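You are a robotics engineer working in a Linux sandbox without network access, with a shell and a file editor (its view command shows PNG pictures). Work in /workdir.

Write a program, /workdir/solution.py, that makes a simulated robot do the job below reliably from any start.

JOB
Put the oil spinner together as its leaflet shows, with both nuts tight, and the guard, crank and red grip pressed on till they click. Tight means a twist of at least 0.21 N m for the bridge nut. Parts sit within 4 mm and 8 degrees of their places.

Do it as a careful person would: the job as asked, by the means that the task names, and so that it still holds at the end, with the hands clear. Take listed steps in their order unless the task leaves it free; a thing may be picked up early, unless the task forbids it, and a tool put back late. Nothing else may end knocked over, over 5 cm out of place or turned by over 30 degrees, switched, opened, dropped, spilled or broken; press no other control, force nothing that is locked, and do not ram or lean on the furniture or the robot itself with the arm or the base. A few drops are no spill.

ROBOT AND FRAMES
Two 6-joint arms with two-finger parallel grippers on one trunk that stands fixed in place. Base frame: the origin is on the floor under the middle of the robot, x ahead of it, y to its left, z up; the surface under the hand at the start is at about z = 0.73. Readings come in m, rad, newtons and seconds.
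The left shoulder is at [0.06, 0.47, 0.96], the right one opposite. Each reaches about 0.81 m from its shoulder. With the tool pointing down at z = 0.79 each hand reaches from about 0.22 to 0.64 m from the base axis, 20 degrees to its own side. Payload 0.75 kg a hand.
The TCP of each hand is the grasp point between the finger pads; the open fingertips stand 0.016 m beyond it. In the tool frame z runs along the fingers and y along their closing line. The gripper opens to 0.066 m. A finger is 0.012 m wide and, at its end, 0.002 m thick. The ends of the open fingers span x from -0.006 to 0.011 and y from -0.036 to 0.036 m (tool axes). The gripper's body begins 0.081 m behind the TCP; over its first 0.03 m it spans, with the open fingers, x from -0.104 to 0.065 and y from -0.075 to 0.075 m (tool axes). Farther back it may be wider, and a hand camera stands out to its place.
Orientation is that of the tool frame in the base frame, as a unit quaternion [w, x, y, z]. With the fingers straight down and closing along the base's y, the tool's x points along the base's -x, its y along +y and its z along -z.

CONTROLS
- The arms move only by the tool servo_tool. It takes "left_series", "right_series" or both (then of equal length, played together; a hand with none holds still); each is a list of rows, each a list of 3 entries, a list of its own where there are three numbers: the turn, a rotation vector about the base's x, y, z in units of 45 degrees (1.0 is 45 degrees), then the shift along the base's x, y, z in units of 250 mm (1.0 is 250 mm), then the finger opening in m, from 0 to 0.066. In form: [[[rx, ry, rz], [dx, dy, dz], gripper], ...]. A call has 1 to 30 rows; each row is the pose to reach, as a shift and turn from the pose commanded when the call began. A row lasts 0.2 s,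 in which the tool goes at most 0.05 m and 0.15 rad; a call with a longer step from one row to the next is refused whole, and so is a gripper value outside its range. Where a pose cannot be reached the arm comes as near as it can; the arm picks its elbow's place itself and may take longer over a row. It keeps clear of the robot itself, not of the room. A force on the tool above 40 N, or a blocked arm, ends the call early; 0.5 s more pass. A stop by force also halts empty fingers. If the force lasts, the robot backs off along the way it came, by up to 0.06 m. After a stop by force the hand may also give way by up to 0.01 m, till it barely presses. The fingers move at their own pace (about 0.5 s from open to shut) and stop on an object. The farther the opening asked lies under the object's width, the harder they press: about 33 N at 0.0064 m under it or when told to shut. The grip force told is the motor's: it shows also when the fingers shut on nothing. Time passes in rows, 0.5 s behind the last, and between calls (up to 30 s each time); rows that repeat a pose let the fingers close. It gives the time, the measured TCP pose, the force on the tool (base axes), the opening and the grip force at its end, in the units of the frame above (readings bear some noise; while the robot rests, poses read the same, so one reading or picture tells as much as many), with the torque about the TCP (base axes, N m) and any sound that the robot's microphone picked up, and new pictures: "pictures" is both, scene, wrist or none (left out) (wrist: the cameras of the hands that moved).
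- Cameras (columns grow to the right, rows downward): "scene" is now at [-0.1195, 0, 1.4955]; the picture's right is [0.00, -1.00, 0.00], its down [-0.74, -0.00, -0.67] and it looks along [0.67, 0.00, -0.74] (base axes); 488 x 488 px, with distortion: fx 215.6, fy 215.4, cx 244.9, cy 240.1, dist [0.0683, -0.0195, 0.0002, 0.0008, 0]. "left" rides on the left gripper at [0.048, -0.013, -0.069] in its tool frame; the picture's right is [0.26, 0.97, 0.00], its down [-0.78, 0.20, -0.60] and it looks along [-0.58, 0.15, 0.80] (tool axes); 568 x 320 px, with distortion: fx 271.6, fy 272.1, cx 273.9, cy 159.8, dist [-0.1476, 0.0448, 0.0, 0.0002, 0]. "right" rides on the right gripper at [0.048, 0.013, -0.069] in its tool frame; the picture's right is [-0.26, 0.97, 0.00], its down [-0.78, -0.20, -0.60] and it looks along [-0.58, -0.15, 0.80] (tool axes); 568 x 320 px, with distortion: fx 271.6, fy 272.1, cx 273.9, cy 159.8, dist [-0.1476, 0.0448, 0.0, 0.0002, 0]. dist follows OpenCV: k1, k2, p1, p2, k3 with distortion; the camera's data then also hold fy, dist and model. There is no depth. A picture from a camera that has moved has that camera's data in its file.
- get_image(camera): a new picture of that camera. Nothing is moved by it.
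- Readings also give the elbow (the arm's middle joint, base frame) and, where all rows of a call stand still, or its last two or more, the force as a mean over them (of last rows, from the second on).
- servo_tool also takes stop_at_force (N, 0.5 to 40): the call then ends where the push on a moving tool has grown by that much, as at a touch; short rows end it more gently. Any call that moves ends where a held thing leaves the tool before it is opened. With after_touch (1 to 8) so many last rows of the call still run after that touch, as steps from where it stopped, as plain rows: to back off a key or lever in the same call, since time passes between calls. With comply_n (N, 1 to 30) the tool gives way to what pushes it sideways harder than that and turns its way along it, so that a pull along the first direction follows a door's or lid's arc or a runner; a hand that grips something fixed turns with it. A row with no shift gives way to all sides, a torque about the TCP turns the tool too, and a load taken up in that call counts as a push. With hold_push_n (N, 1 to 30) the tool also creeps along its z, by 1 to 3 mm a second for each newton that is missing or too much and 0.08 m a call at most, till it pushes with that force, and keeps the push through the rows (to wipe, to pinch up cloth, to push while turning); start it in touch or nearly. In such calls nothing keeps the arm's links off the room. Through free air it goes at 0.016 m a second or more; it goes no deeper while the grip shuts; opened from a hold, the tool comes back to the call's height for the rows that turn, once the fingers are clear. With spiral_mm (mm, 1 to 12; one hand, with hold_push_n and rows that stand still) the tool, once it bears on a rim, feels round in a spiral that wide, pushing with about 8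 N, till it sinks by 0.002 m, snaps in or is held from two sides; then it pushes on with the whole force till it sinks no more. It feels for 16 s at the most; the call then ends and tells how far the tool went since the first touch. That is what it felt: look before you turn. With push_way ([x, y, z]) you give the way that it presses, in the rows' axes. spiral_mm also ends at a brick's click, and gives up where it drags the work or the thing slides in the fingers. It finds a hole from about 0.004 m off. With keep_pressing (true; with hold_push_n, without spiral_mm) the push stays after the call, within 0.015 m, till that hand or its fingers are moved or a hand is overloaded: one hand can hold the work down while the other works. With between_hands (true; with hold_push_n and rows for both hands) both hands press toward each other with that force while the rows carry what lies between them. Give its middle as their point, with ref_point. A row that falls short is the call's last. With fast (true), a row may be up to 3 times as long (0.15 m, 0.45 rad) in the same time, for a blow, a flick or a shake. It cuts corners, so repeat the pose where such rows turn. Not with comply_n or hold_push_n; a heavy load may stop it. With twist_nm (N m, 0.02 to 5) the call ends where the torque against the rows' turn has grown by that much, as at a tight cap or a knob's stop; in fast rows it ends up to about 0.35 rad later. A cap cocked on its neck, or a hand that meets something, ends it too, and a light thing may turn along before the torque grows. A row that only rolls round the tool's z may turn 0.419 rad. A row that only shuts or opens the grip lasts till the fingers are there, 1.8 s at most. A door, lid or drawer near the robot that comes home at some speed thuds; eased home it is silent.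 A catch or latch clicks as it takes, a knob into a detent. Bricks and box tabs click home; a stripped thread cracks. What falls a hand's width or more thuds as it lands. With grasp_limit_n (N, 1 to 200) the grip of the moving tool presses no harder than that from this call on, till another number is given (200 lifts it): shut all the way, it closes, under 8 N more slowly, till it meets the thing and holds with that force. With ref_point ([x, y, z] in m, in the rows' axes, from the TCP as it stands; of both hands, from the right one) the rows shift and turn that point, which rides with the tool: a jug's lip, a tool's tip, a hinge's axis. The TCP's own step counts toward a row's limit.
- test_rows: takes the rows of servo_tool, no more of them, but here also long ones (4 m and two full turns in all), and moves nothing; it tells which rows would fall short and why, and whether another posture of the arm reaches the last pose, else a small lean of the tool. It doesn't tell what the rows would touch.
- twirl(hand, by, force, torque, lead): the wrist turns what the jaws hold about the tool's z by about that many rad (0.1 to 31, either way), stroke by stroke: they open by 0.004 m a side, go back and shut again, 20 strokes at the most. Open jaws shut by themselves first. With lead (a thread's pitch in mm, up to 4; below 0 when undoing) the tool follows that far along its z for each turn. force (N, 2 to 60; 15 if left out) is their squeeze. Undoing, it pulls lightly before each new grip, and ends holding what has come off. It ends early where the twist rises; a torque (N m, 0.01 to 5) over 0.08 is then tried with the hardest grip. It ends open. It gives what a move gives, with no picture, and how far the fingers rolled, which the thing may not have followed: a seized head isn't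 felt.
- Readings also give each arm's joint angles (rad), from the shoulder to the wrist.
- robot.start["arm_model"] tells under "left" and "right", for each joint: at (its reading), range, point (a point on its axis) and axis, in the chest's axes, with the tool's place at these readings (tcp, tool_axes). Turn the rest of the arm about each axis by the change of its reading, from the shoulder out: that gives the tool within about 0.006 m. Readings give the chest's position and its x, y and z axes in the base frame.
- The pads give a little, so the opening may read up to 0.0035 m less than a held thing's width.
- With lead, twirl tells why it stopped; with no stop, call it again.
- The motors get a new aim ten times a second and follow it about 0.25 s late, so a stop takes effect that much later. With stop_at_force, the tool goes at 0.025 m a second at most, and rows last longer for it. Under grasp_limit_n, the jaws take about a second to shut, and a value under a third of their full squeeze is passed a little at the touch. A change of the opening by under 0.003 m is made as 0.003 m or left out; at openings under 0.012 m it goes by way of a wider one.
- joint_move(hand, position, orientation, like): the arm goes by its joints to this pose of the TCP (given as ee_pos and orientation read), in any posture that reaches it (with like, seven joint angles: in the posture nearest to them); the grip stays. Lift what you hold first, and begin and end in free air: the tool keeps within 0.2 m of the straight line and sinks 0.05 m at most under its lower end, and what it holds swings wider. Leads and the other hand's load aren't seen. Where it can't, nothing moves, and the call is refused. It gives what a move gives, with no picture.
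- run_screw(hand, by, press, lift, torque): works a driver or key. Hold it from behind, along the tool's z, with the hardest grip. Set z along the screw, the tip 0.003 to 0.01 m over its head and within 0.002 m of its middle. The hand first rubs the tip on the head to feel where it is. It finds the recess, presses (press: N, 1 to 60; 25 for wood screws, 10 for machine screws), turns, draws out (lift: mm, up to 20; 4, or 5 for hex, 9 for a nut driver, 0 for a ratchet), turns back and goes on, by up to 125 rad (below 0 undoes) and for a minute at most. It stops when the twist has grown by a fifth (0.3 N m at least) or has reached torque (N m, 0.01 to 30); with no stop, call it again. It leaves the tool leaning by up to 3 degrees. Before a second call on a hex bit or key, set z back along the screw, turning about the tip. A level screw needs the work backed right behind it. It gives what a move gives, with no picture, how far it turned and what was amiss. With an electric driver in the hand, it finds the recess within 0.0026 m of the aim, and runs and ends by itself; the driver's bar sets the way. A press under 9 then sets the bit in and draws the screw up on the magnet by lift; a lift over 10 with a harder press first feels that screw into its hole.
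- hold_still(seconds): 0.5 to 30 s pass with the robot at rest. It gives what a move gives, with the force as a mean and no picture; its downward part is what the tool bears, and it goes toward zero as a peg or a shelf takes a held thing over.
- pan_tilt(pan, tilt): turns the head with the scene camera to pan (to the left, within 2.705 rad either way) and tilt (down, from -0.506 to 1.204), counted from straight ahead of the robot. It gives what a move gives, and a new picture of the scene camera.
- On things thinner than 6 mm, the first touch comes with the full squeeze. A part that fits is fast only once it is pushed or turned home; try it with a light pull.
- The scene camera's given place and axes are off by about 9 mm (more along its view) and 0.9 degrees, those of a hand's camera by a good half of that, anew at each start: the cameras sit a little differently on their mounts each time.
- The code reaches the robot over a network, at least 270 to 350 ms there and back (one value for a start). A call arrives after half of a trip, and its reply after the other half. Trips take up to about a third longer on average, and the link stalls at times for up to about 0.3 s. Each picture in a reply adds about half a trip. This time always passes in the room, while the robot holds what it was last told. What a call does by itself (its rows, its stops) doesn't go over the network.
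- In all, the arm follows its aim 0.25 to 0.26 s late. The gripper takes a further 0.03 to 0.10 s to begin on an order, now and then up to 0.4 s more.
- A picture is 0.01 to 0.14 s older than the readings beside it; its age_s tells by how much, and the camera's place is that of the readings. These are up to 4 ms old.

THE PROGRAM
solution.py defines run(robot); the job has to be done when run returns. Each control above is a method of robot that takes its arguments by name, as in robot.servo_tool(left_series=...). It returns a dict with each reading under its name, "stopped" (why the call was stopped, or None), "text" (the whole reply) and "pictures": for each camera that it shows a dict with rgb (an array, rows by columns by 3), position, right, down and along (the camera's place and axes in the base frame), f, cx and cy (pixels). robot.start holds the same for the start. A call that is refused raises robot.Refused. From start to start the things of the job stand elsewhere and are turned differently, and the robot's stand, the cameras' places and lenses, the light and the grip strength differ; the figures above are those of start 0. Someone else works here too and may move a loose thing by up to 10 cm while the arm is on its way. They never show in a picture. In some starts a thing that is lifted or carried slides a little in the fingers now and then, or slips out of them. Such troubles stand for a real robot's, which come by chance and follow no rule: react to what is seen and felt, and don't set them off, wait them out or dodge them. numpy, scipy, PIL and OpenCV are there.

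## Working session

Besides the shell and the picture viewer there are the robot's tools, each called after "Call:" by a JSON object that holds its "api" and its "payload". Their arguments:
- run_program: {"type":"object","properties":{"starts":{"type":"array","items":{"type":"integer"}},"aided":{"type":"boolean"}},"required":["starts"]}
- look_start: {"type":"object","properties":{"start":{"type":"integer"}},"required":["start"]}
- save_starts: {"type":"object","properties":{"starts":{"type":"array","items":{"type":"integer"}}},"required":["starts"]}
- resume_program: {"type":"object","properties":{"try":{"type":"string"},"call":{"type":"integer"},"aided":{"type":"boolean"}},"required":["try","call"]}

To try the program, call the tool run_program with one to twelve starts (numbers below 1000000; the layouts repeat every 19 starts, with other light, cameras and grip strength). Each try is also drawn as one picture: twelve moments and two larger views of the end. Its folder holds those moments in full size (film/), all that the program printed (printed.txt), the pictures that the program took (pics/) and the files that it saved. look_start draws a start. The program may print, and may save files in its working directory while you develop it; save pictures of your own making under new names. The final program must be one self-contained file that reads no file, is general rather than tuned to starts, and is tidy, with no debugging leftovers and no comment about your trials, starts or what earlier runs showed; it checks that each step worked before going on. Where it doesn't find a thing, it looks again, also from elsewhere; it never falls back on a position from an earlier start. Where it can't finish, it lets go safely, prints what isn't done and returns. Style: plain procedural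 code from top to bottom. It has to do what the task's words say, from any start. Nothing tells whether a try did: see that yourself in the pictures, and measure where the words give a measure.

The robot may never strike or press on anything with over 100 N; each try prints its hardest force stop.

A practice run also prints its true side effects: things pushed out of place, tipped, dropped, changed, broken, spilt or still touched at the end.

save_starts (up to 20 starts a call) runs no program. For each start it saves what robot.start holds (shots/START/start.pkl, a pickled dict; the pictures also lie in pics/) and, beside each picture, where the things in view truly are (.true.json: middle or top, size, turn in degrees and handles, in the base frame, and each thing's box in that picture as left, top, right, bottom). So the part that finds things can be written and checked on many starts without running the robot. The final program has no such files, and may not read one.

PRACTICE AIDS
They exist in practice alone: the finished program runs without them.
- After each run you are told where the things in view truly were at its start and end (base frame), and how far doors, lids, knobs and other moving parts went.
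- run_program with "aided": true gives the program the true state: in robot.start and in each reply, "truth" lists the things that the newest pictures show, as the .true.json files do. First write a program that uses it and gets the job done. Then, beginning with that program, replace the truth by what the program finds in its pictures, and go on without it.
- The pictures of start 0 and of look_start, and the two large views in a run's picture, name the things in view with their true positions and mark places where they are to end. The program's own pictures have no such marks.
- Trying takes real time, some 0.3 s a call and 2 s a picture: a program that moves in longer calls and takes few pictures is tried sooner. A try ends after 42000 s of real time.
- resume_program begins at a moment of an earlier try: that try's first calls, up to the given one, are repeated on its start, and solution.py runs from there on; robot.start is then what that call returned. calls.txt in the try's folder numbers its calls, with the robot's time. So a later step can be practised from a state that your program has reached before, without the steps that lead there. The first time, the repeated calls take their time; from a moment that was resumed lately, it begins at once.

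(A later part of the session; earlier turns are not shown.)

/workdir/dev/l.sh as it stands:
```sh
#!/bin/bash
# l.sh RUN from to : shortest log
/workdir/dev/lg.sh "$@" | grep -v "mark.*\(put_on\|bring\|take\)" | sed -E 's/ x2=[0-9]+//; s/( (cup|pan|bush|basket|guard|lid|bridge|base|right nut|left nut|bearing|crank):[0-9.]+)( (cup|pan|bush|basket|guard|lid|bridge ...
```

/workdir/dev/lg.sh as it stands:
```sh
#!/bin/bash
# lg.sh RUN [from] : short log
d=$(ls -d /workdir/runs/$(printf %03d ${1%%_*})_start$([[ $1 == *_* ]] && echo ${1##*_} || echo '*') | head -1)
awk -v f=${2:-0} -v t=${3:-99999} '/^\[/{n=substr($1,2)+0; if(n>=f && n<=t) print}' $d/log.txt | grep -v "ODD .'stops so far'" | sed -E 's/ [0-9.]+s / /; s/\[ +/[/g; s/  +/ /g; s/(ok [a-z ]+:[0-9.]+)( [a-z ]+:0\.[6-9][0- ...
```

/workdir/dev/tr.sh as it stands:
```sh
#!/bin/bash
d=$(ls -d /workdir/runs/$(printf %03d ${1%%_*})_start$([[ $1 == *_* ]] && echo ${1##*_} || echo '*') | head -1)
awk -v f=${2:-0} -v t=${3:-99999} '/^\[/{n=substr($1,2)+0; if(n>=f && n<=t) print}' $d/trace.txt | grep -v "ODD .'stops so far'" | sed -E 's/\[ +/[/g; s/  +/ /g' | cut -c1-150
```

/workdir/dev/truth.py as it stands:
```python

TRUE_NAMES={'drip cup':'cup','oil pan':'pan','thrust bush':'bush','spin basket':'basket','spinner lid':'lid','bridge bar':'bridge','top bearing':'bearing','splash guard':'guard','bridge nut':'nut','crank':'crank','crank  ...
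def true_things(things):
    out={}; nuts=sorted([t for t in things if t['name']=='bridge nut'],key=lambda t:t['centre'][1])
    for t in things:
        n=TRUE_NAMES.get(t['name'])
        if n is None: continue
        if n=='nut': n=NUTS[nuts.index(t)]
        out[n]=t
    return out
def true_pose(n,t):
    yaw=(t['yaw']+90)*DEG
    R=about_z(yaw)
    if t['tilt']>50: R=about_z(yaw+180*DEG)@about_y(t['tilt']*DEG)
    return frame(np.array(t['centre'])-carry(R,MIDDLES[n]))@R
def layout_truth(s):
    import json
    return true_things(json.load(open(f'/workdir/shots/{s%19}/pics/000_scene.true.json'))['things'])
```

```bash
cd /workdir && ls -la runs/031_start76 runs/031_start79 | head -30; cat dev/rd.py dev/load.py | head -60
```

```text
runs/031_start76:
total 1148
drwxr-xr-x  2 agent agent   4096 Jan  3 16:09 .
drwxr-xr-x 71 agent agent   4096 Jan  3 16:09 ..
-rw-r--r--  1 agent agent  26073 Jan  1  1970 calls.txt
-rw-r--r--  1 agent agent 915316 Jan  1  1970 film.png
-rw-r--r--  1 agent agent  30798 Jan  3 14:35 log.txt
-rw-r--r--  1 agent agent    124 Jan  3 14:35 printed.txt
-rw-r--r--  1 agent agent 111116 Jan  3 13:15 solution.py
-rw-r--r--  1 agent agent  69210 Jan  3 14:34 trace.txt

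runs/031_start79:
total 1160
drwxr-xr-x  2 agent agent   4096 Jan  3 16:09 .
drwxr-xr-x 71 agent agent   4096 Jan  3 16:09 ..
-rw-r--r--  1 agent agent  23223 Jan  1  1970 calls.txt
-rw-r--r--  1 agent agent 954760 Jan  1  1970 film.png
-rw-r--r--  1 agent agent  30626 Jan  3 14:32 log.txt
-rw-r--r--  1 agent agent    596 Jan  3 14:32 printed.txt
-rw-r--r--  1 agent agent 111116 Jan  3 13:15 solution.py
-rw-r--r--  1 agent agent  42360 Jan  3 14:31 trace.txt
import pickle,glob
def run_dir(run):
    a,_,b=str(run).partition('_'); return glob.glob(f'/workdir/runs/{int(a):03d}_start{b or "*"}')[0]
def read_run(run):
    D={k:[] for k in ('calls','views','obs','marks')}
    with open(run_dir(run)+'/dev.pkl','rb') as f:
        while True:
            try: r=pickle.load(f)
            except Exception: return D
            if isinstance(r,dict): return r
            D[r[0]].append(r[1])
import glob,sys,json,time,pickle,os
sys.path.insert(0,'/workdir/dev')
for f in sorted(glob.glob('/workdir/src/*.py')): exec(compile(open(f).read(),f,'exec'))
exec(open('/workdir/dev/truth.py').read())
from show import mont
np.set_printoptions(precision=3,suppress=True,linewidth=200)
```

```bash
cd /workdir && dev/tr.sh 31_86 1118 1216 | cut -c1-140; dev/l.sh 31_86 1096 1330 | cut -c1-130
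```

```text
[1121] l glide want [-0.9 0.2 -11.0] miss [-0.2 0.4 -4.9] 0.3d z=191.4 F [13.2 -7.8 -1.1] 
[1121] >> slide_on bearing
[1122] l settle want [0.2 -0.4 3.9] miss [1.2 0.3 -1.7] 0.4d z=193.5 F [14.9 -9.4 0.0] 
[1125] l settle want [-1.1 -0.1 -0.5] miss [-1.4 0.0 -5.3] 0.7d z=187.9 F [10.1 -6.4 0.1] 
[1126] l settle want [1.4 -0.0 5.3] miss [0.1 -0.4 0.3] 0.6d z=193.5 F [8.1 -5.7 -3.4] 
[1127] l settle want [-0.1 0.4 -0.3] miss [0.1 -0.3 0.6] 0.4d z=193.9 F [2.5 -1.7 0.4] 
[1128] l feed want [-0.0 0.1 -3.0] miss [0.4 -0.1 3.1] 0.5d z=194.0 F [2.2 -0.8 1.4] 
[1129] l feed want [-0.3 0.2 -2.0] miss [-2.1 0.5 -3.7] 0.7d z=188.3 F [-10.7 7.1 -1.5] push 3 bearing[581, 19, 937]T2
[1130] l feed want [1.6 -0.3 -3.0] miss [-1.0 -0.2 0.3] 0.2d z=185.6 F [13.6 -8.7 -0.5] 
[1133] l feed want [-0.2 -0.3 -3.0] miss [0.4 0.2 3.0] 0.2d z=185.5 F [13.7 -9.1 0.5] 
[1134] l feed want [-0.3 -0.3 -2.0] miss [0.0 0.4 2.0] 0.4d z=185.5 F [4.1 -2.2 5.2] push 3 bearing[581, 19, 935]T0
[1135] l feed want [-0.2 -0.4 -2.0] miss [0.3 0.1 1.5] 0.4d z=185.0 F [4.2 -3.1 8.5] push 6 bearing[581, 19, 934]T0
[1136] l feed want [-0.2 -0.2 -2.0] miss [0.5 0.4 1.3] 0.4d z=184.3 F [2.9 -2.4 10.3] push 9 bearing[582, 19, 933]T0
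[1136] >> let_go bearing
[1137] l EASE moved [-0.3 -0.2 -0.0] open 28.8 F [-9.2 6.0 -2.9] T [-4. -17. 10.] lag [0 -3 12 9 -12 -7]
[1138] l SET_GRIP moved [0.1 -0.0 0.8] open 39.6 F [-5.7 3.6 -1.8] T [12. 5. -12.] lag [0 -3 14 9 -12 -7]
[1139] l glide want [-2.6 7.3 17.8] miss [0.7 -0.5 -0.7] 0.3d z=220.0 F [13.1 -9.3 -0.7] 
[1140] l glide want [-3.3 7.8 18.5] miss [0.3 -0.1 -0.3] 0.3d z=238.2 F [11.0 -8.0 -0.2] 
[1142] >> press_top bearing
[1147] r SET_GRIP moved [-0.4 0.4 -0.0] open 18.6 F [-7.2 -6.3 -1.4] T [8. 2. -2.] lag [1 12 -5 -4 4 7]
[1148] r glide want [-0.8 0.4 -9.1] miss [-0.2 1.6 1.9] 0.3d z=232.4 F [8.4 7.5 2.8] 
[1149] r glide want [-0.6 -1.2 -11.0] miss [0.1 0.6 0.7] 0.2d z=222.0 F [6.3 6.4 0.9] 
[1150] r settle want [-0.1 -0.6 -3.7] miss [-0.6 -0.4 -3.0] 0.5d z=215.3 F [11.4 10.9 2.0] 
[1151] r settle want [0.6 0.4 3.0] miss [-0.4 -0.2 -3.3] 0.2d z=215.1 F [14.0 12.3 2.5] 
[1152] r settle want [0.4 0.2 3.3] miss [0.6 1.7 2.6] 0.7d z=221.0 F [14.5 11.6 1.6] 
[1153] r settle want [-0.6 -1.7 -2.6] miss [-0.7 -0.4 -3.7] 0.3d z=214.7 F [12.1 10.3 0.8] 
[1154] r settle want [0.7 0.4 3.7] miss [-1.9 0.3 -3.2] 0.5d z=215.2 F [-8.5 -6.7 -2.4] 
[1155] r settle want [1.9 -0.3 3.2] miss [-0.1 1.0 3.9] 0.4d z=222.3 F [-11.5 -10.0 -2.4] 
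[1156] r settle want [0.1 -1.0 -3.9] miss [0.2 0.6 3.4] 0.3d z=221.7 F [-1.7 -1.5 1.1] 
[1157] r settle want [-0.2 -0.6 -3.4] miss [0.2 0.5 1.8] 0.2d z=220.2 F [-3.3 -2.8 1.0] 
[1158] r feed want [-0.2 -0.5 -3.0] miss [-0.6 1.3 2.8] 0.3d z=220.1 F [8.5 7.3 2.5] 
[1159] r feed want [0.6 -1.3 -2.0] miss [-1.9 -0.7 -3.1] 0.8d z=215.0 F [1.4 1.5 1.3] push 3 bearing[582, 19, 933]T1
[1160] r feed want [1.9 0.7 -2.9] miss [-0.6 0.3 2.9] 0.2d z=215.0 F [8.2 8.6 1.9] 
[1161] r feed want [0.6 -0.3 -2.0] miss [-0.2 0.3 1.7] 0.1d z=214.7 F [0.7 1.9 7.4] push 3 bearing[582, 19, 933]T0
[1162] r feed want [-0.5 -0.9 -3.0] miss [0.7 1.2 3.0] 0.4d z=214.7 F [10.2 9.9 2.4] 
[1163] r feed want [-0.7 -1.3 -2.0] miss [-1.2 -0.5 1.9] 0.5d z=214.6 F [-0.1 -1.0 3.0] push 3 bearing[580, 17, 933]T2
[1164] r feed want [0.4 0.0 -2.0] miss [-0.6 -0.8 1.3] 0.2d z=213.9 F [0.8 1.3 6.3] push 6 bearing[580, 17, 933]T6
[1165] r feed want [0.7 0.6 -2.0] miss [-1.1 -0.4 -1.2] 0.2d z=210.7 F [4.9 3.2 16.4] push 9 bearing[581, 18, 930]T14
[1166] r feed want [1.0 0.5 -3.0] miss [-0.1 -0.1 3.0] 0.1d z=210.7 F [1.9 0.0 13.0] push 6 bearing[582, 18, 930]T13
[1167] r feed want [0.1 0.1 -2.0] miss [-1.3 -0.7 1.7] 0.2d z=210.4 F [-7.9 -6.1 13.0] push 9 bearing[581, 18, 930]T13
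[1168] r feed want [1.3 0.7 -2.0] miss [-1.1 -0.9 1.9] 0.2d z=210.3 F [-6.9 -6.9 15.3] push 12 bearing[581, 17, 930]T13
[1169] r feed want [1.1 0.8 -2.0] miss [-1.1 -0.9 1.9] 0.1d z=210.2 F [0.6 1.2 20.7] push 15 bearing[581, 17, 930]T13
[1170] r feed want [1.1 0.9 -2.0] miss [-1.6 -1.5 1.9] 0.5d z=210.1 F [-11.7 -10.2 21.3] push 18 bearing[580, 17, 930]T14
[1171] r feed want [1.6 1.5 -2.0] miss [-1.5 -1.2 1.9] 0.6d z=210.0 F [4.5 3.3 28.3] push 21 bearing[580, 17, 930]T13
[1172] r feed want [1.5 1.2 -2.0] miss [-1.5 -1.3 1.6] 0.7d z=209.6 F [1.2 0.7 31.6] push 24 bearing[580, 17, 929]T13
[1173] r EASE moved [-0.0 -0.1 0.3] open 18.6 F [-1.3 -1.0 1.3] T [9. -21. -3.] lag [0 3 -7 -1 6 0]
[1174] r SET_GRIP moved [0.1 -0.1 0.0] open 18.6 F [-2.2 -1.4 1.5] T [14. -22. 0.] lag [0 3 -5 -1 6 0]
[1175] r glide want [-5.6 -5.4 17.8] miss [-0.5 0.0 -9.6] 0.9d z=218.2 F [10.4 9.4 -1.7] 
[1176] r glide want [-5.1 -5.4 27.4] miss [-0.7 -0.4 -2.3] 0.5d z=243.3 F [14.0 11.8 1.7] 
[1178] l SET_GRIP moved [1.1 -1.1 0.4] open 65.7 F [-5.7 4.1 -0.3] T [6. -1. -3.] lag [2 8 0 0 -1 -2]
[1181] r SET_GRIP moved [0.1 -0.5 1.3] open 66.0 F [-3.5 -3.1 -3.5] T [11. -17. 1.] lag [-1 0 4 0 -7 3]
[1182] >> inspect bearing
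[1182] >> recover bearing
[1186] >> inspect bearing
[1186] >> press_top bearing
[1191] r SET_GRIP moved [0.0 -0.0 -0.0] open 19.5 F [0.1 -0.1 1.5] T [2. 8. -1.] lag [2 3 10 -1 -3 -1]
[1192] r glide want [-1.1 0.4 -8.2] miss [0.3 0.1 0.1] 0.3d z=233.1 F [0.7 0.2 2.3] 
[1193] r glide want [-1.4 0.3 -8.2] miss [0.3 0.2 -1.1] 0.2d z=223.7 F [2.8 3.0 3.8] 
[1194] r glide want [-1.4 0.2 -7.0] miss [1.3 -0.6 2.6] 0.3d z=219.3 F [-0.8 -0.5 1.7] 
[1195] r settle want [-1.3 0.6 -5.6] miss [0.6 -0.9 1.2] 0.3d z=214.9 F [2.3 1.8 3.8] 
[1196] r settle want [-0.6 0.9 -1.2] miss [0.1 -0.9 -3.0] 0.4d z=210.7 F [-7.7 -7.2 -0.4] 
[1197] r settle want [-0.1 0.9 3.0] miss [-0.7 0.6 -2.0] 0.4d z=211.7 F [-1.2 -0.8 -3.2] 
[1198] r feed want [0.7 -0.6 -3.0] miss [0.6 2.0 2.0] 0.7d z=210.7 F [5.3 5.0 3.8] 
[1199] r feed want [-0.6 -2.0 -2.0] miss [-0.2 0.6 1.5] 0.4d z=210.2 F [8.6 9.2 4.0] push 3 bearing[580, 17, 929]T11
[1200] r feed want [1.3 0.8 -3.0] miss [-0.7 0.0 3.1] 0.5d z=210.3 F [-10.3 -10.7 0.3] 
[1201] r feed want [0.7 0.1 -2.0] miss [-0.4 0.0 1.7] 0.2d z=210.1 F [2.7 1.5 6.8] push 3 bearing[582, 18, 929]T10
[1202] r feed want [0.4 0.0 -2.0] miss [-0.8 0.2 1.4] 0.3d z=209.5 F [5.0 6.3 13.5] push 6 bearing[581, 19, 929]T11
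[1203] r feed want [0.8 -0.1 -2.0] miss [-0.8 0.2 1.8] 0.2d z=209.2 F [0.6 0.6 13.0] push 9 bearing[582, 18, 929]T11
[1204] r feed want [0.8 -0.1 -2.0] miss [-0.9 -0.2 1.9] 0.3d z=209.1 F [-7.6 -7.5 14.8] push 12 bearing[582, 18, 929]T11
[1205] r feed want [0.9 0.0 -2.0] miss [-0.8 0.3 1.8] 0.3d z=208.9 F [4.1 4.2 23.3] push 15 bearing[582, 18, 929]T11
[1206] r feed want [0.8 -0.2 -2.0] miss [-1.1 -0.4 1.8] 0.5d z=208.7 F [-5.5 -4.4 25.7] push 18 bearing[581, 17, 928]T11
[1207] r feed want [1.1 0.2 -2.0] miss [-1.1 -0.2 1.8] 0.4d z=208.5 F [6.1 7.5 29.1] push 21 bearing[581, 17, 928]T10
[1208] r feed want [1.1 0.2 -2.0] miss [-1.2 -0.5 1.7] 0.5d z=208.2 F [4.3 4.9 31.9] push 24 bearing[581, 17, 928]T10
[1209] r EASE moved [0.4 0.4 2.3] open 19.5 F [-0.8 -1.4 0.7] T [-1. 10. -3.] lag [-2 2 4 9 -1 -11]
[1210] r SET_GRIP moved [0.0 -0.0 -0.0] open 19.5 F [-0.1 -0.3 0.5] T [-1. 14. -4.] lag [-2 2 4 9 -1 -11]
[1211] r glide want [-7.4 -4.0 17.1] miss [1.0 1.1 -5.1] 0.3d z=222.4 F [12.0 10.9 0.2] 
[1212] r glide want [-8.4 -5.1 22.2] miss [1.2 -2.1 -1.0] 0.3d z=243.7 F [9.4 9.9 -0.4] 
[1216] r SET_GRIP moved [0.0 -0.1 0.0] open 66.0 F [8.3 7.7 -0.7] T [1. -8. 2.] lag [-3 -8 4 4 1 -3]
[1096] obs208 lr ok base:0.90 base@table [556.7 14.4 828.8] tilt 0.1 yaw -0.9 | err [-0.3 -3.6 1.8] T0 Y-1
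[1096] mark69 >> inspect left nut
[1096] obs209 lr ok left nut:0.88 left nut@base [582.7 102.2 909.5] tilt 0.3 | err [-0.3 -3.8 0.5] T0 Y-43
[1096] mark70 >> install bearing
[1096] PLAN bearing left seat | s 0.0 az -9 slant 45 at [374.0 370.2 738.0] | s 0.9 az 123 slant 45 at [580.9 13.6 888.7] 0.4s
[1102] obs210 l ok bearing:0.80 bearing@table [373.5 370. 748.4] tilt 0.1 | err [0.5 -3. 0.4] T0 Y137
[1106] obs211 l ok bearing:0.73 bearing@table [373.8 369.9 748.4] tilt 0.1 | err [0.8 -3.1 0.4] T0 Y137
[1110] obs212 l ok bearing:0.70 bearing@table [373.9 369.9 748.5] tilt 0.1 | err [0.9 -3.1 0.5] T0 Y137
[1115] obs213 l ok bearing:0.79 JUMP bearing@left [373. 369.9 775.4] tilt 1.4 | err [-0. -3.1 -2.6] T0 Y137
[1120] obs214 lr ok bearing:0.84 bearing@left [582.2 14.2 955.7] tilt 0.2 | err [-0.8 -4.8 -1.3] T1 Y-123
[1121] mark74 >> slide_on bearing
[1124] obs215 lr ok bearing:0.81 bearing@left [582.5 14.5 942.1] tilt 0.4 | err [-1.5 -4.5 -0.9] T1 Y-123
[1132] obs216 lr ok bearing:0.78 bearing@left [580.4 14.6 933.8] tilt 0.6 | err [-1.6 -4.4 -1.2] T1 Y-123
[1136] mark75 >> let_go bearing
[1142] obs217 lr ok bearing:0.86 bearing@base [580.7 14.5 932.7] tilt 0.2 | err [-1.3 -4.5 -0.3] T1 Y-123
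[1142] mark76 >> press_top bearing
[1146] obs218 r ok bearing:0.87 bearing@base [580.7 14.6 932.8] tilt 0.4 | err [-1.3 -4.4 -0.2] T1 Y-123
[1182] obs219 lr ok base:0.83 base@table [556.6 14.5 828.8] tilt 0.1 yaw -0.8 | err [-0.4 -3.5 1.8] T0 Y-1
[1182] mark77 >> inspect bearing
[1182] obs220 lr ok bearing:0.87 bearing@base [580.4 13.1 928.6] tilt 11.4 | err [-0.6 -3.9 -0.4] T11 Y-123
[1182] PRINT bearing: the bearing is not home; looking again
[1182] mark78 >> recover bearing
[1186] obs221 lr ok base:0.84 base@table [556.5 14.5 828.8] tilt 0.1 yaw -0.9 | err [-0.5 -3.5 1.8] T0 Y-1
[1186] mark79 >> inspect bearing
[1186] obs222 lr ok bearing:0.88 bearing@base [580.2 13.1 928.5] tilt 11.9 | err [-0.8 -3.9 -0.5] T11 Y-123
[1186] mark80 >> press_top bearing
[1190] obs223 r ok bearing:0.85 bearing@base [580.3 13. 928.5] tilt 12.1 | err [-0.7 -4. -0.5] T11 Y-123
[1217] obs224 lr ok base:0.84 base@table [556.6 14.5 828.8] tilt 0.1 yaw -0.8 | err [-0.4 -3.5 1.8] T0 Y-1
[1217] mark81 >> inspect bearing
[1217] obs225 lr ok bearing:0.87 bearing@base [580.4 13.4 927.3] tilt 9.9 | err [-0.6 -4.6 -0.7] T9 Y-124
[1217] PRINT bearing: the bearing is not home; looking again
[1217] mark82 >> recover bearing
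[1221] obs226 lr ok base:0.84 base@table [556.6 14.4 828.8] tilt 0.1 yaw -0.9 | err [-0.4 -3.6 1.8] T0 Y-1
[1221] mark83 >> inspect bearing
[1221] obs227 lr ok bearing:0.88 bearing@base [580.5 13.3 927.3] tilt 9.8 | err [-0.5 -4.7 -0.7] T9 Y-124
[1221] mark84 >> press_top bearing
[1225] obs228 r ok bearing:0.86 bearing@base [580.5 13.4 927.3] tilt 10.0 | err [-0.5 -4.6 -0.7] T9 Y-124
[1255] obs229 lr ok base:0.86 base@table [556.5 14.5 828.9] tilt 0.1 yaw -0.8 | err [-0.5 -3.5 1.9] T0 Y-1
[1255] mark85 >> inspect bearing
[1255] obs230 lr ok bearing:0.89 bearing@base [580.9 14. 925. ] tilt 7.9 | err [-1.1 -4. -1. ] T7 Y-123
[1255] PRINT bearing: the bearing is not home; looking again
[1255] mark86 >> recover bearing
[1259] obs231 lr ok base:0.83 base@table [556.5 14.6 828.9] tilt 0.1 yaw -0.9 | err [-0.5 -3.4 1.9] T0 Y-1
[1259] mark87 >> inspect bearing
[1259] obs232 lr ok bearing:0.88 bearing@base [580.8 14.1 925.2] tilt 7.1 | err [-1.2 -3.9 -0.8] T7 Y-123
[1259] mark88 >> press_top bearing
[1263] obs233 r ok bearing:0.86 bearing@base [580.8 14.1 925.2] tilt 7.5 | err [-1.2 -3.9 -0.8] T7 Y-123
[1290] obs234 lr ok base:0.84 base@table [556.8 14.6 828.9] tilt 0.1 yaw -0.8 | err [-0.2 -3.4 1.9] T0 Y-1
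[1290] mark89 >> inspect bearing
[1290] obs235 lr ok bearing:0.87 bearing@base [581.4 14.3 922.5] tilt 6.6 | err [-0.6 -3.7 -0.5] T6 Y-123
[1290] PRINT bearing: the bearing is not home; looking again
[1290] mark90 >> recover bearing
[1294] obs236 lr ok base:0.85 base@table [556.5 14.6 828.9] tilt 0.1 yaw -0.8 | err [-0.5 -3.4 1.9] T0 Y-1
[1294] mark91 >> inspect bearing
[1294] obs237 lr ok bearing:0.86 bearing@base [581.4 14.2 922.4] tilt 6.2 | err [-0.6 -3.8 -0.6] T6 Y-123
[1294] mark92 >> press_top bearing
[1298] obs238 r ok bearing:0.86 bearing@base [581.4 14.2 922.4] tilt 6.4 | err [-0.6 -3.8 -0.6] T6 Y-123
[1327] obs239 lr ok base:0.82 base@table [556.4 14.6 828.9] tilt 0.1 yaw -0.9 | err [-0.6 -3.4 1.9] T0 Y-1
[1327] mark93 >> inspect bearing
[1327] obs240 lr ok bearing:0.87 bearing@base [581.4 14.2 922.4] tilt 6.2 | err [-0.6 -3.8 -0.6] T5 Y-123
[1327] PRINT bearing: the bearing is not home; looking again
[1327] mark94 >> recover bearing
```

```bash
cd /workdir && dev/l.sh 31_79 | grep -n "PLAN" | cut -c1-150; dev/l.sh 31_79 | awk '/install right nut/{f=1} f' | head -75 | cut -c1-170; cat runs/031_start79/printed.txt
```

```text
63:[93] PLAN grip right spot | s 0.8 az 11 slant 24 at [483.8 -295.2 745.8] | s 0.8 az 120 slant 60 at [471.1 -221.2 738.0] 10.2s
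73:[122] PLAN cup left seat | s 0.0 az -0 slant 5 at [354.0 467.5 737.9] | s 0.1 az -0 slant 5 at [340.8 120.4 750.1] 0.1s
87:[176] PLAN pan left seat | s 0.0 az -50 slant 5 at [276.7 335.1 738.1] | s 0.2 az 40 slant 5 at [437.2 120.5 782.0] 0.1s
107:[245] PLAN bush left seat | s 0.0 az 51 slant 21 at [286.6 551.6 735.7] | s 0.0 az -40 slant 10 at [437.0 120.1 796.4] 0.1s
119:[299] PLAN basket left seat | s 0.0 az -70 slant 15 at [279.5 -104.2 737.9] | s 0.0 az -40 slant 15 at [436.8 120.3 810.4] 0.1s
131:[348] PLAN guard left seat | s 0.0 az -30 slant 0 at [454.6 335.7 738.0] | s 0.0 az -50 slant 0 at [435.7 120.2 802.6] 0.1s
150:[440] PLAN lid left seat | s 0.7 az -60 slant 35 at [445.6 -95.3 738.0] | s 0.2 az -10 slant 35 at [436.5 120.5 862.5] 0.0s
165:[515] PLAN bridge left seat | s 0.0 az -90 slant 5 at [262.1 118.4 738.0] | s 0.1 az -90 slant 5 at [436.8 120.4 889.7] 0.1s
179:[572] PLAN right nut right seat | s 0.0 az 50 slant 25 at [277.8 -227.0 737.9] | s 0.6 az -150 slant 25 at [437.0 32.1 901.7] 0.1s
205:[701] PLAN left nut right seat | s 0.0 az 91 slant 22 at [279.2 -310.6 736.3] | s 4.0 az 41 slant 65 at [434.2 207.9 901.7] 0.4s
[572] mark48 >> install right nut
[572] PLAN right nut right seat | s 0.0 az 50 slant 25 at [277.8 -227.0 737.9] | s 0.6 az -150 slant 25 at [437.0 32.1 901.7] 0.1s
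[576] obs141 r ok right nut:0.74 right nut@table [277.7 -226.7 745.4] tilt 0.1 | err [2.7 0.3 0.4] T0 Y92
[579] obs142 r ok right nut:0.80 right nut@table [277.9 -226.9 745.3] tilt 0.1 | err [2.9 0.1 0.3] T0 Y92
[583] obs143 r ok right nut:0.73 right nut@table [277.9 -226.9 745.3] tilt 0.1 | err [2.9 0.1 0.3] T0 Y92
[588] obs144 r ok right nut:0.83 right nut@right [279.3 -226.4 777. ] tilt 0.6 | err [2.3 -0.4 1. ] T0 Y92
[594] obs145 lr ok right nut:0.78 right nut@right [436.9 30. 936.6] tilt 1.0 | err [3.9 -0. 0.6] T0 Y-107
[595] mark52 >> slide_on right nut
[597] obs146 lr ok right nut:0.78 right nut@right [437.3 32. 929. ] tilt 1.0 | err [4.3 0. 1. ] T0 Y-108
[605] obs147 lr ok right nut:0.79 right nut@right [437.1 32.1 917.3] tilt 0.1 | err [4.1 0.1 0.3] T0 Y-106
[609] mark53 >> let_go right nut
[616] obs148 lr ok right nut:0.83 right nut@base [436.9 32.1 916.9] tilt 0.4 | err [3.9 0.1 -0.1] T0 Y-105
[621] obs149 l ok right nut:0.85 right nut@base [436.6 32.4 916.8] tilt 0.7 | err [3.6 0.4 -0.2] T0 Y-105
[624] obs150 l ok right nut:0.87 right nut@base [436.5 32.4 916.9] tilt 0.5 | err [3.5 0.4 -0.1] T0 Y-105
[629] obs151 l ok right nut:0.87 right nut@base [436.6 32.4 916.9] tilt 0.4 | err [3.6 0.4 -0.1] T0 Y-105
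[630] mark54 >> screw_down right nut
[640] obs152 l ok right nut:0.85 right nut@base [436.9 32.1 916.9] tilt 0.3 | err [3.9 0.1 -0.1] T0 Y-105
[648] obs153 l ok right nut:0.84 right nut@base [436.8 32. 915.1] tilt 0.3 | err [3.8 0. 0.1] T0 Y116
[659] obs154 l ok right nut:0.83 right nut@base [436.5 31.5 913.5] tilt 0.4 | err [3.5 0.5 -0.5] T0 Y-11
[667] obs155 l ok right nut:0.82 right nut@base [437.3 31.8 912. ] tilt 0.4 | err [4.3 0.8 -0. ] T0 Y-148
[674] obs156 l ok right nut:0.80 right nut@base [436.2 31.6 910.8] tilt 0.4 | err [3.2 0.6 0.8] T0 Y-174
[681] obs157 l ok right nut:0.78 right nut@base [435.7 31.5 910.9] tilt 0.8 | err [2.7 0.5 0.9] T0 Y6
[688] obs158 l ok right nut:0.82 right nut@base [436.5 31.6 909.6] tilt 0.7 | err [3.5 0.6 0.6] T0 Y-119
[701] obs159 lr ok base:0.71 base@table [410.9 119.3 828.9] tilt 0.1 yaw 0.8 | err [2.9 0.3 1.9] T0 Y1
[701] mark55 >> inspect right nut
[701] obs160 lr ok right nut:0.84 right nut@base [436.5 31.1 909.3] tilt 0.4 | err [3.5 0.1 0.3] T0 Y-120
[701] mark56 >> install left nut
[701] PLAN left nut right seat | s 0.0 az 91 slant 22 at [279.2 -310.6 736.3] | s 4.0 az 41 slant 65 at [434.2 207.9 901.7] 0.4s
[705] obs161 r ok left nut:0.76 left nut@table [279.5 -316.7 741.5] tilt 42.8 | err [2.5 0.3 -0.5] T38 Y87
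[708] obs162 r ok left nut:0.67 left nut@table [279.5 -316.9 741.5] tilt 42.4 | err [2.5 0.1 -0.5] T38 Y87
[712] obs163 r ok left nut:0.61 left nut@table [279.4 -316.9 741.5] tilt 41.8 | err [2.4 0.1 -0.5] T38 Y87
[719] obs164 r ok left nut:0.76 left nut@right [278.9 -315.9 771.6] tilt 38.5 | err [2.9 0.1 -0.4] T38 Y87
[724] obs165 lr ok left nut:0.82 left nut@right [432.3 199.1 923.8] tilt 2.2 | err [3.3 0.1 -0.2] T2 Y-143
[725] mark60 >> slide_on left nut
[726] ODD {'right hand out of reach, approached as far as the arm can': 'row 1 (row 1: joint 2 at its end (1 is at the shoulder); short by 0.013 m and
[726] PRINT left nut: the right arm stopped short: out of reach; looking again
[726] mark61 >> recover left nut
[731] obs166 r ok left nut:0.79 left nut@right [432.3 203.7 923.4] tilt 0.5 | err [3.3 0.7 0.4] T1 Y-143
[736] obs167 r ok left nut:0.81 left nut@right [432.3 204.8 923.3] tilt 0.5 | err [3.3 0.8 0.3] T1 Y-143
[741] obs168 r ok left nut:0.80 left nut@right [431.5 204. 923.3] tilt 0.7 | err [3.5 0. 0.3] T1 Y-143
[744] ODD {'heard': 'thud'}
[751] obs169 lr ok base:0.83 base@table [411.6 118.9 828.9] tilt 0.1 yaw 0.8 | err [3.6 -0.1 1.9] T0 Y1
[751] mark62 >> inspect left nut
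[751] obs170 lr FAIL left nut:0.50 left nut@base [433. 207. 897.8] tilt 2.9 | err [47. -1. 140.8] T180 Y171
[751] << inspect False
[758] obs171 spot left nut 0.34[580. 214.] 0.30[560. 182.] 0.30[560. 122.] 0.29[560. 238.]
[762] obs172 recognise 0.24 left nut@table [572. 211.9 743.4] tilt 68.2 | err [186. 3.9 -13.6] T180 Y171
[766] obs173 recognise 0.55 left nut@table [532.9 173.8 743.4] tilt 107.4 | err [146.9 -34.2 -13.6] T180 Y171
[770] obs174 recognise 0.69 left nut@table [569. 109.1 755.9] tilt 78.9 | err [183. -98.9 -1.1] T180 Y171
[774] obs175 recognise 0.33 left nut@table [563.9 242. 734.6] tilt 56.7 | err [177.9 34. -22.4] T180 Y171
[774] obs176 l ok left nut:0.68 left nut@table [569.2 108.8 756.1] tilt 80.0 | err [183.2 -99.2 -0.9] T180 Y171
[774] obs177 l ok left nut:0.59 left nut@table [569.2 108.7 756. ] tilt 79.6 | err [183.2 -99.3 -1. ] T180 Y171
[774] PRINT left nut: no hand has room to take the left nut; looking again
[774] mark63 >> recover left nut
[779] obs178 lr ok base:0.84 base@table [411.1 118.9 828.9] tilt 0.1 yaw 0.9 | err [3.1 -0.1 1.9] T0 Y1
[786] obs179 spot left nut 0.37[652. 170.] 0.37[632. 230.] 0.33[604. 210.] 0.33[580. 118.]
[790] obs180 recognise 0.24 left nut@table [627.1 158.2 745. ] tilt 71.1 | err [241.1 -49.8 -12. ] T180 Y171
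[794] obs181 recognise 0.52 left nut@table [651.7 218.6 759.6] tilt 141.5 | err [265.7 10.6 2.6] T180 Y171
[798] obs182 recognise 0.22 left nut@table [598.6 197.2 750.6] tilt 93.6 | err [212.6 -10.8 -6.4] T180 Y171
[802] obs183 recognise 0.71 left nut@table [571.5 103.8 750.2] tilt 73.0 | err [185.5 -104.2 -6.8] T180 Y171
[802] obs184 l ok left nut:0.72 left nut@table [571.3 103. 750.6] tilt 72.9 | err [185.3 -105. -6.4] T180 Y171
[802] obs185 l ok left nut:0.58 left nut@table [571.4 103. 750.1] tilt 72.7 | err [185.4 -105. -6.9] T180 Y171
[802] PRINT left nut: no hand has room to take the left nut; looking again
[802] mark64 >> recover left nut
[807] obs186 lr ok base:0.84 base@table [411.4 119.1 828.9] tilt 0.1 yaw 0.8 | err [3.4 0.1 1.9] T0 Y1
[814] obs187 spot left nut 0.38[632. 226.] 0.36[652. 174.] 0.34[604. 214.] 0.31[524. 186.]
[818] obs188 recognise 0.48 left nut@table [651.5 213.3 760.4] tilt 76.3 | err [265.5 5.3 3.4] T180 Y171
[822] obs189 recognise 0.33 left nut@table [662.1 172.6 751.4] tilt 166.7 | err [276.1 -35.4 -5.6] T180 Y171
[826] obs190 recognise 0.23 left nut@table [577.5 210.4 743.4] tilt 103.9 | err [191.5 2.4 -13.6] T180 Y171
[830] obs191 recognise 0.47 left nut@table [522.6 183.7 748.4] tilt 99.7 | err [136.6 -24.3 -8.6] T180 Y171
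[846] obs192 spot left nut 0.41[232. 382.] 0.35[208. 414.] 0.34[204. 378.] 0.33[436. 658.]
[847] ODD {'left hand out of reach, approached as far as the arm can': "row 13 (row 13: the arm would meet the robot's body; short by 0.005 m and 0.03
[847] PRINT left nut: the left arm stopped short: out of reach; looking again
[847] mark65 >> recover left nut
[851] obs193 lr ok base:0.82 base@table [411.3 119. 828.9] tilt 0.1 yaw 0.7 | err [3.3 0. 1.9] T0 Y1
left nut: the right arm stopped short: out of reach; looking again
left nut: no hand has room to take the left nut; looking again
left nut: no hand has room to take the left nut; looking again
left nut: the left arm stopped short: out of reach; looking again
left nut: the left arm stopped short: out of reach; looking again
left nut: no hand has room to take the left nut; looking again
left nut: no hand has room to take the left nut; looking again
left nut: no hand has room to take the left nut; looking again
giving up: the left nut does not go home
not done: left nut, bearing, crank, grip
```

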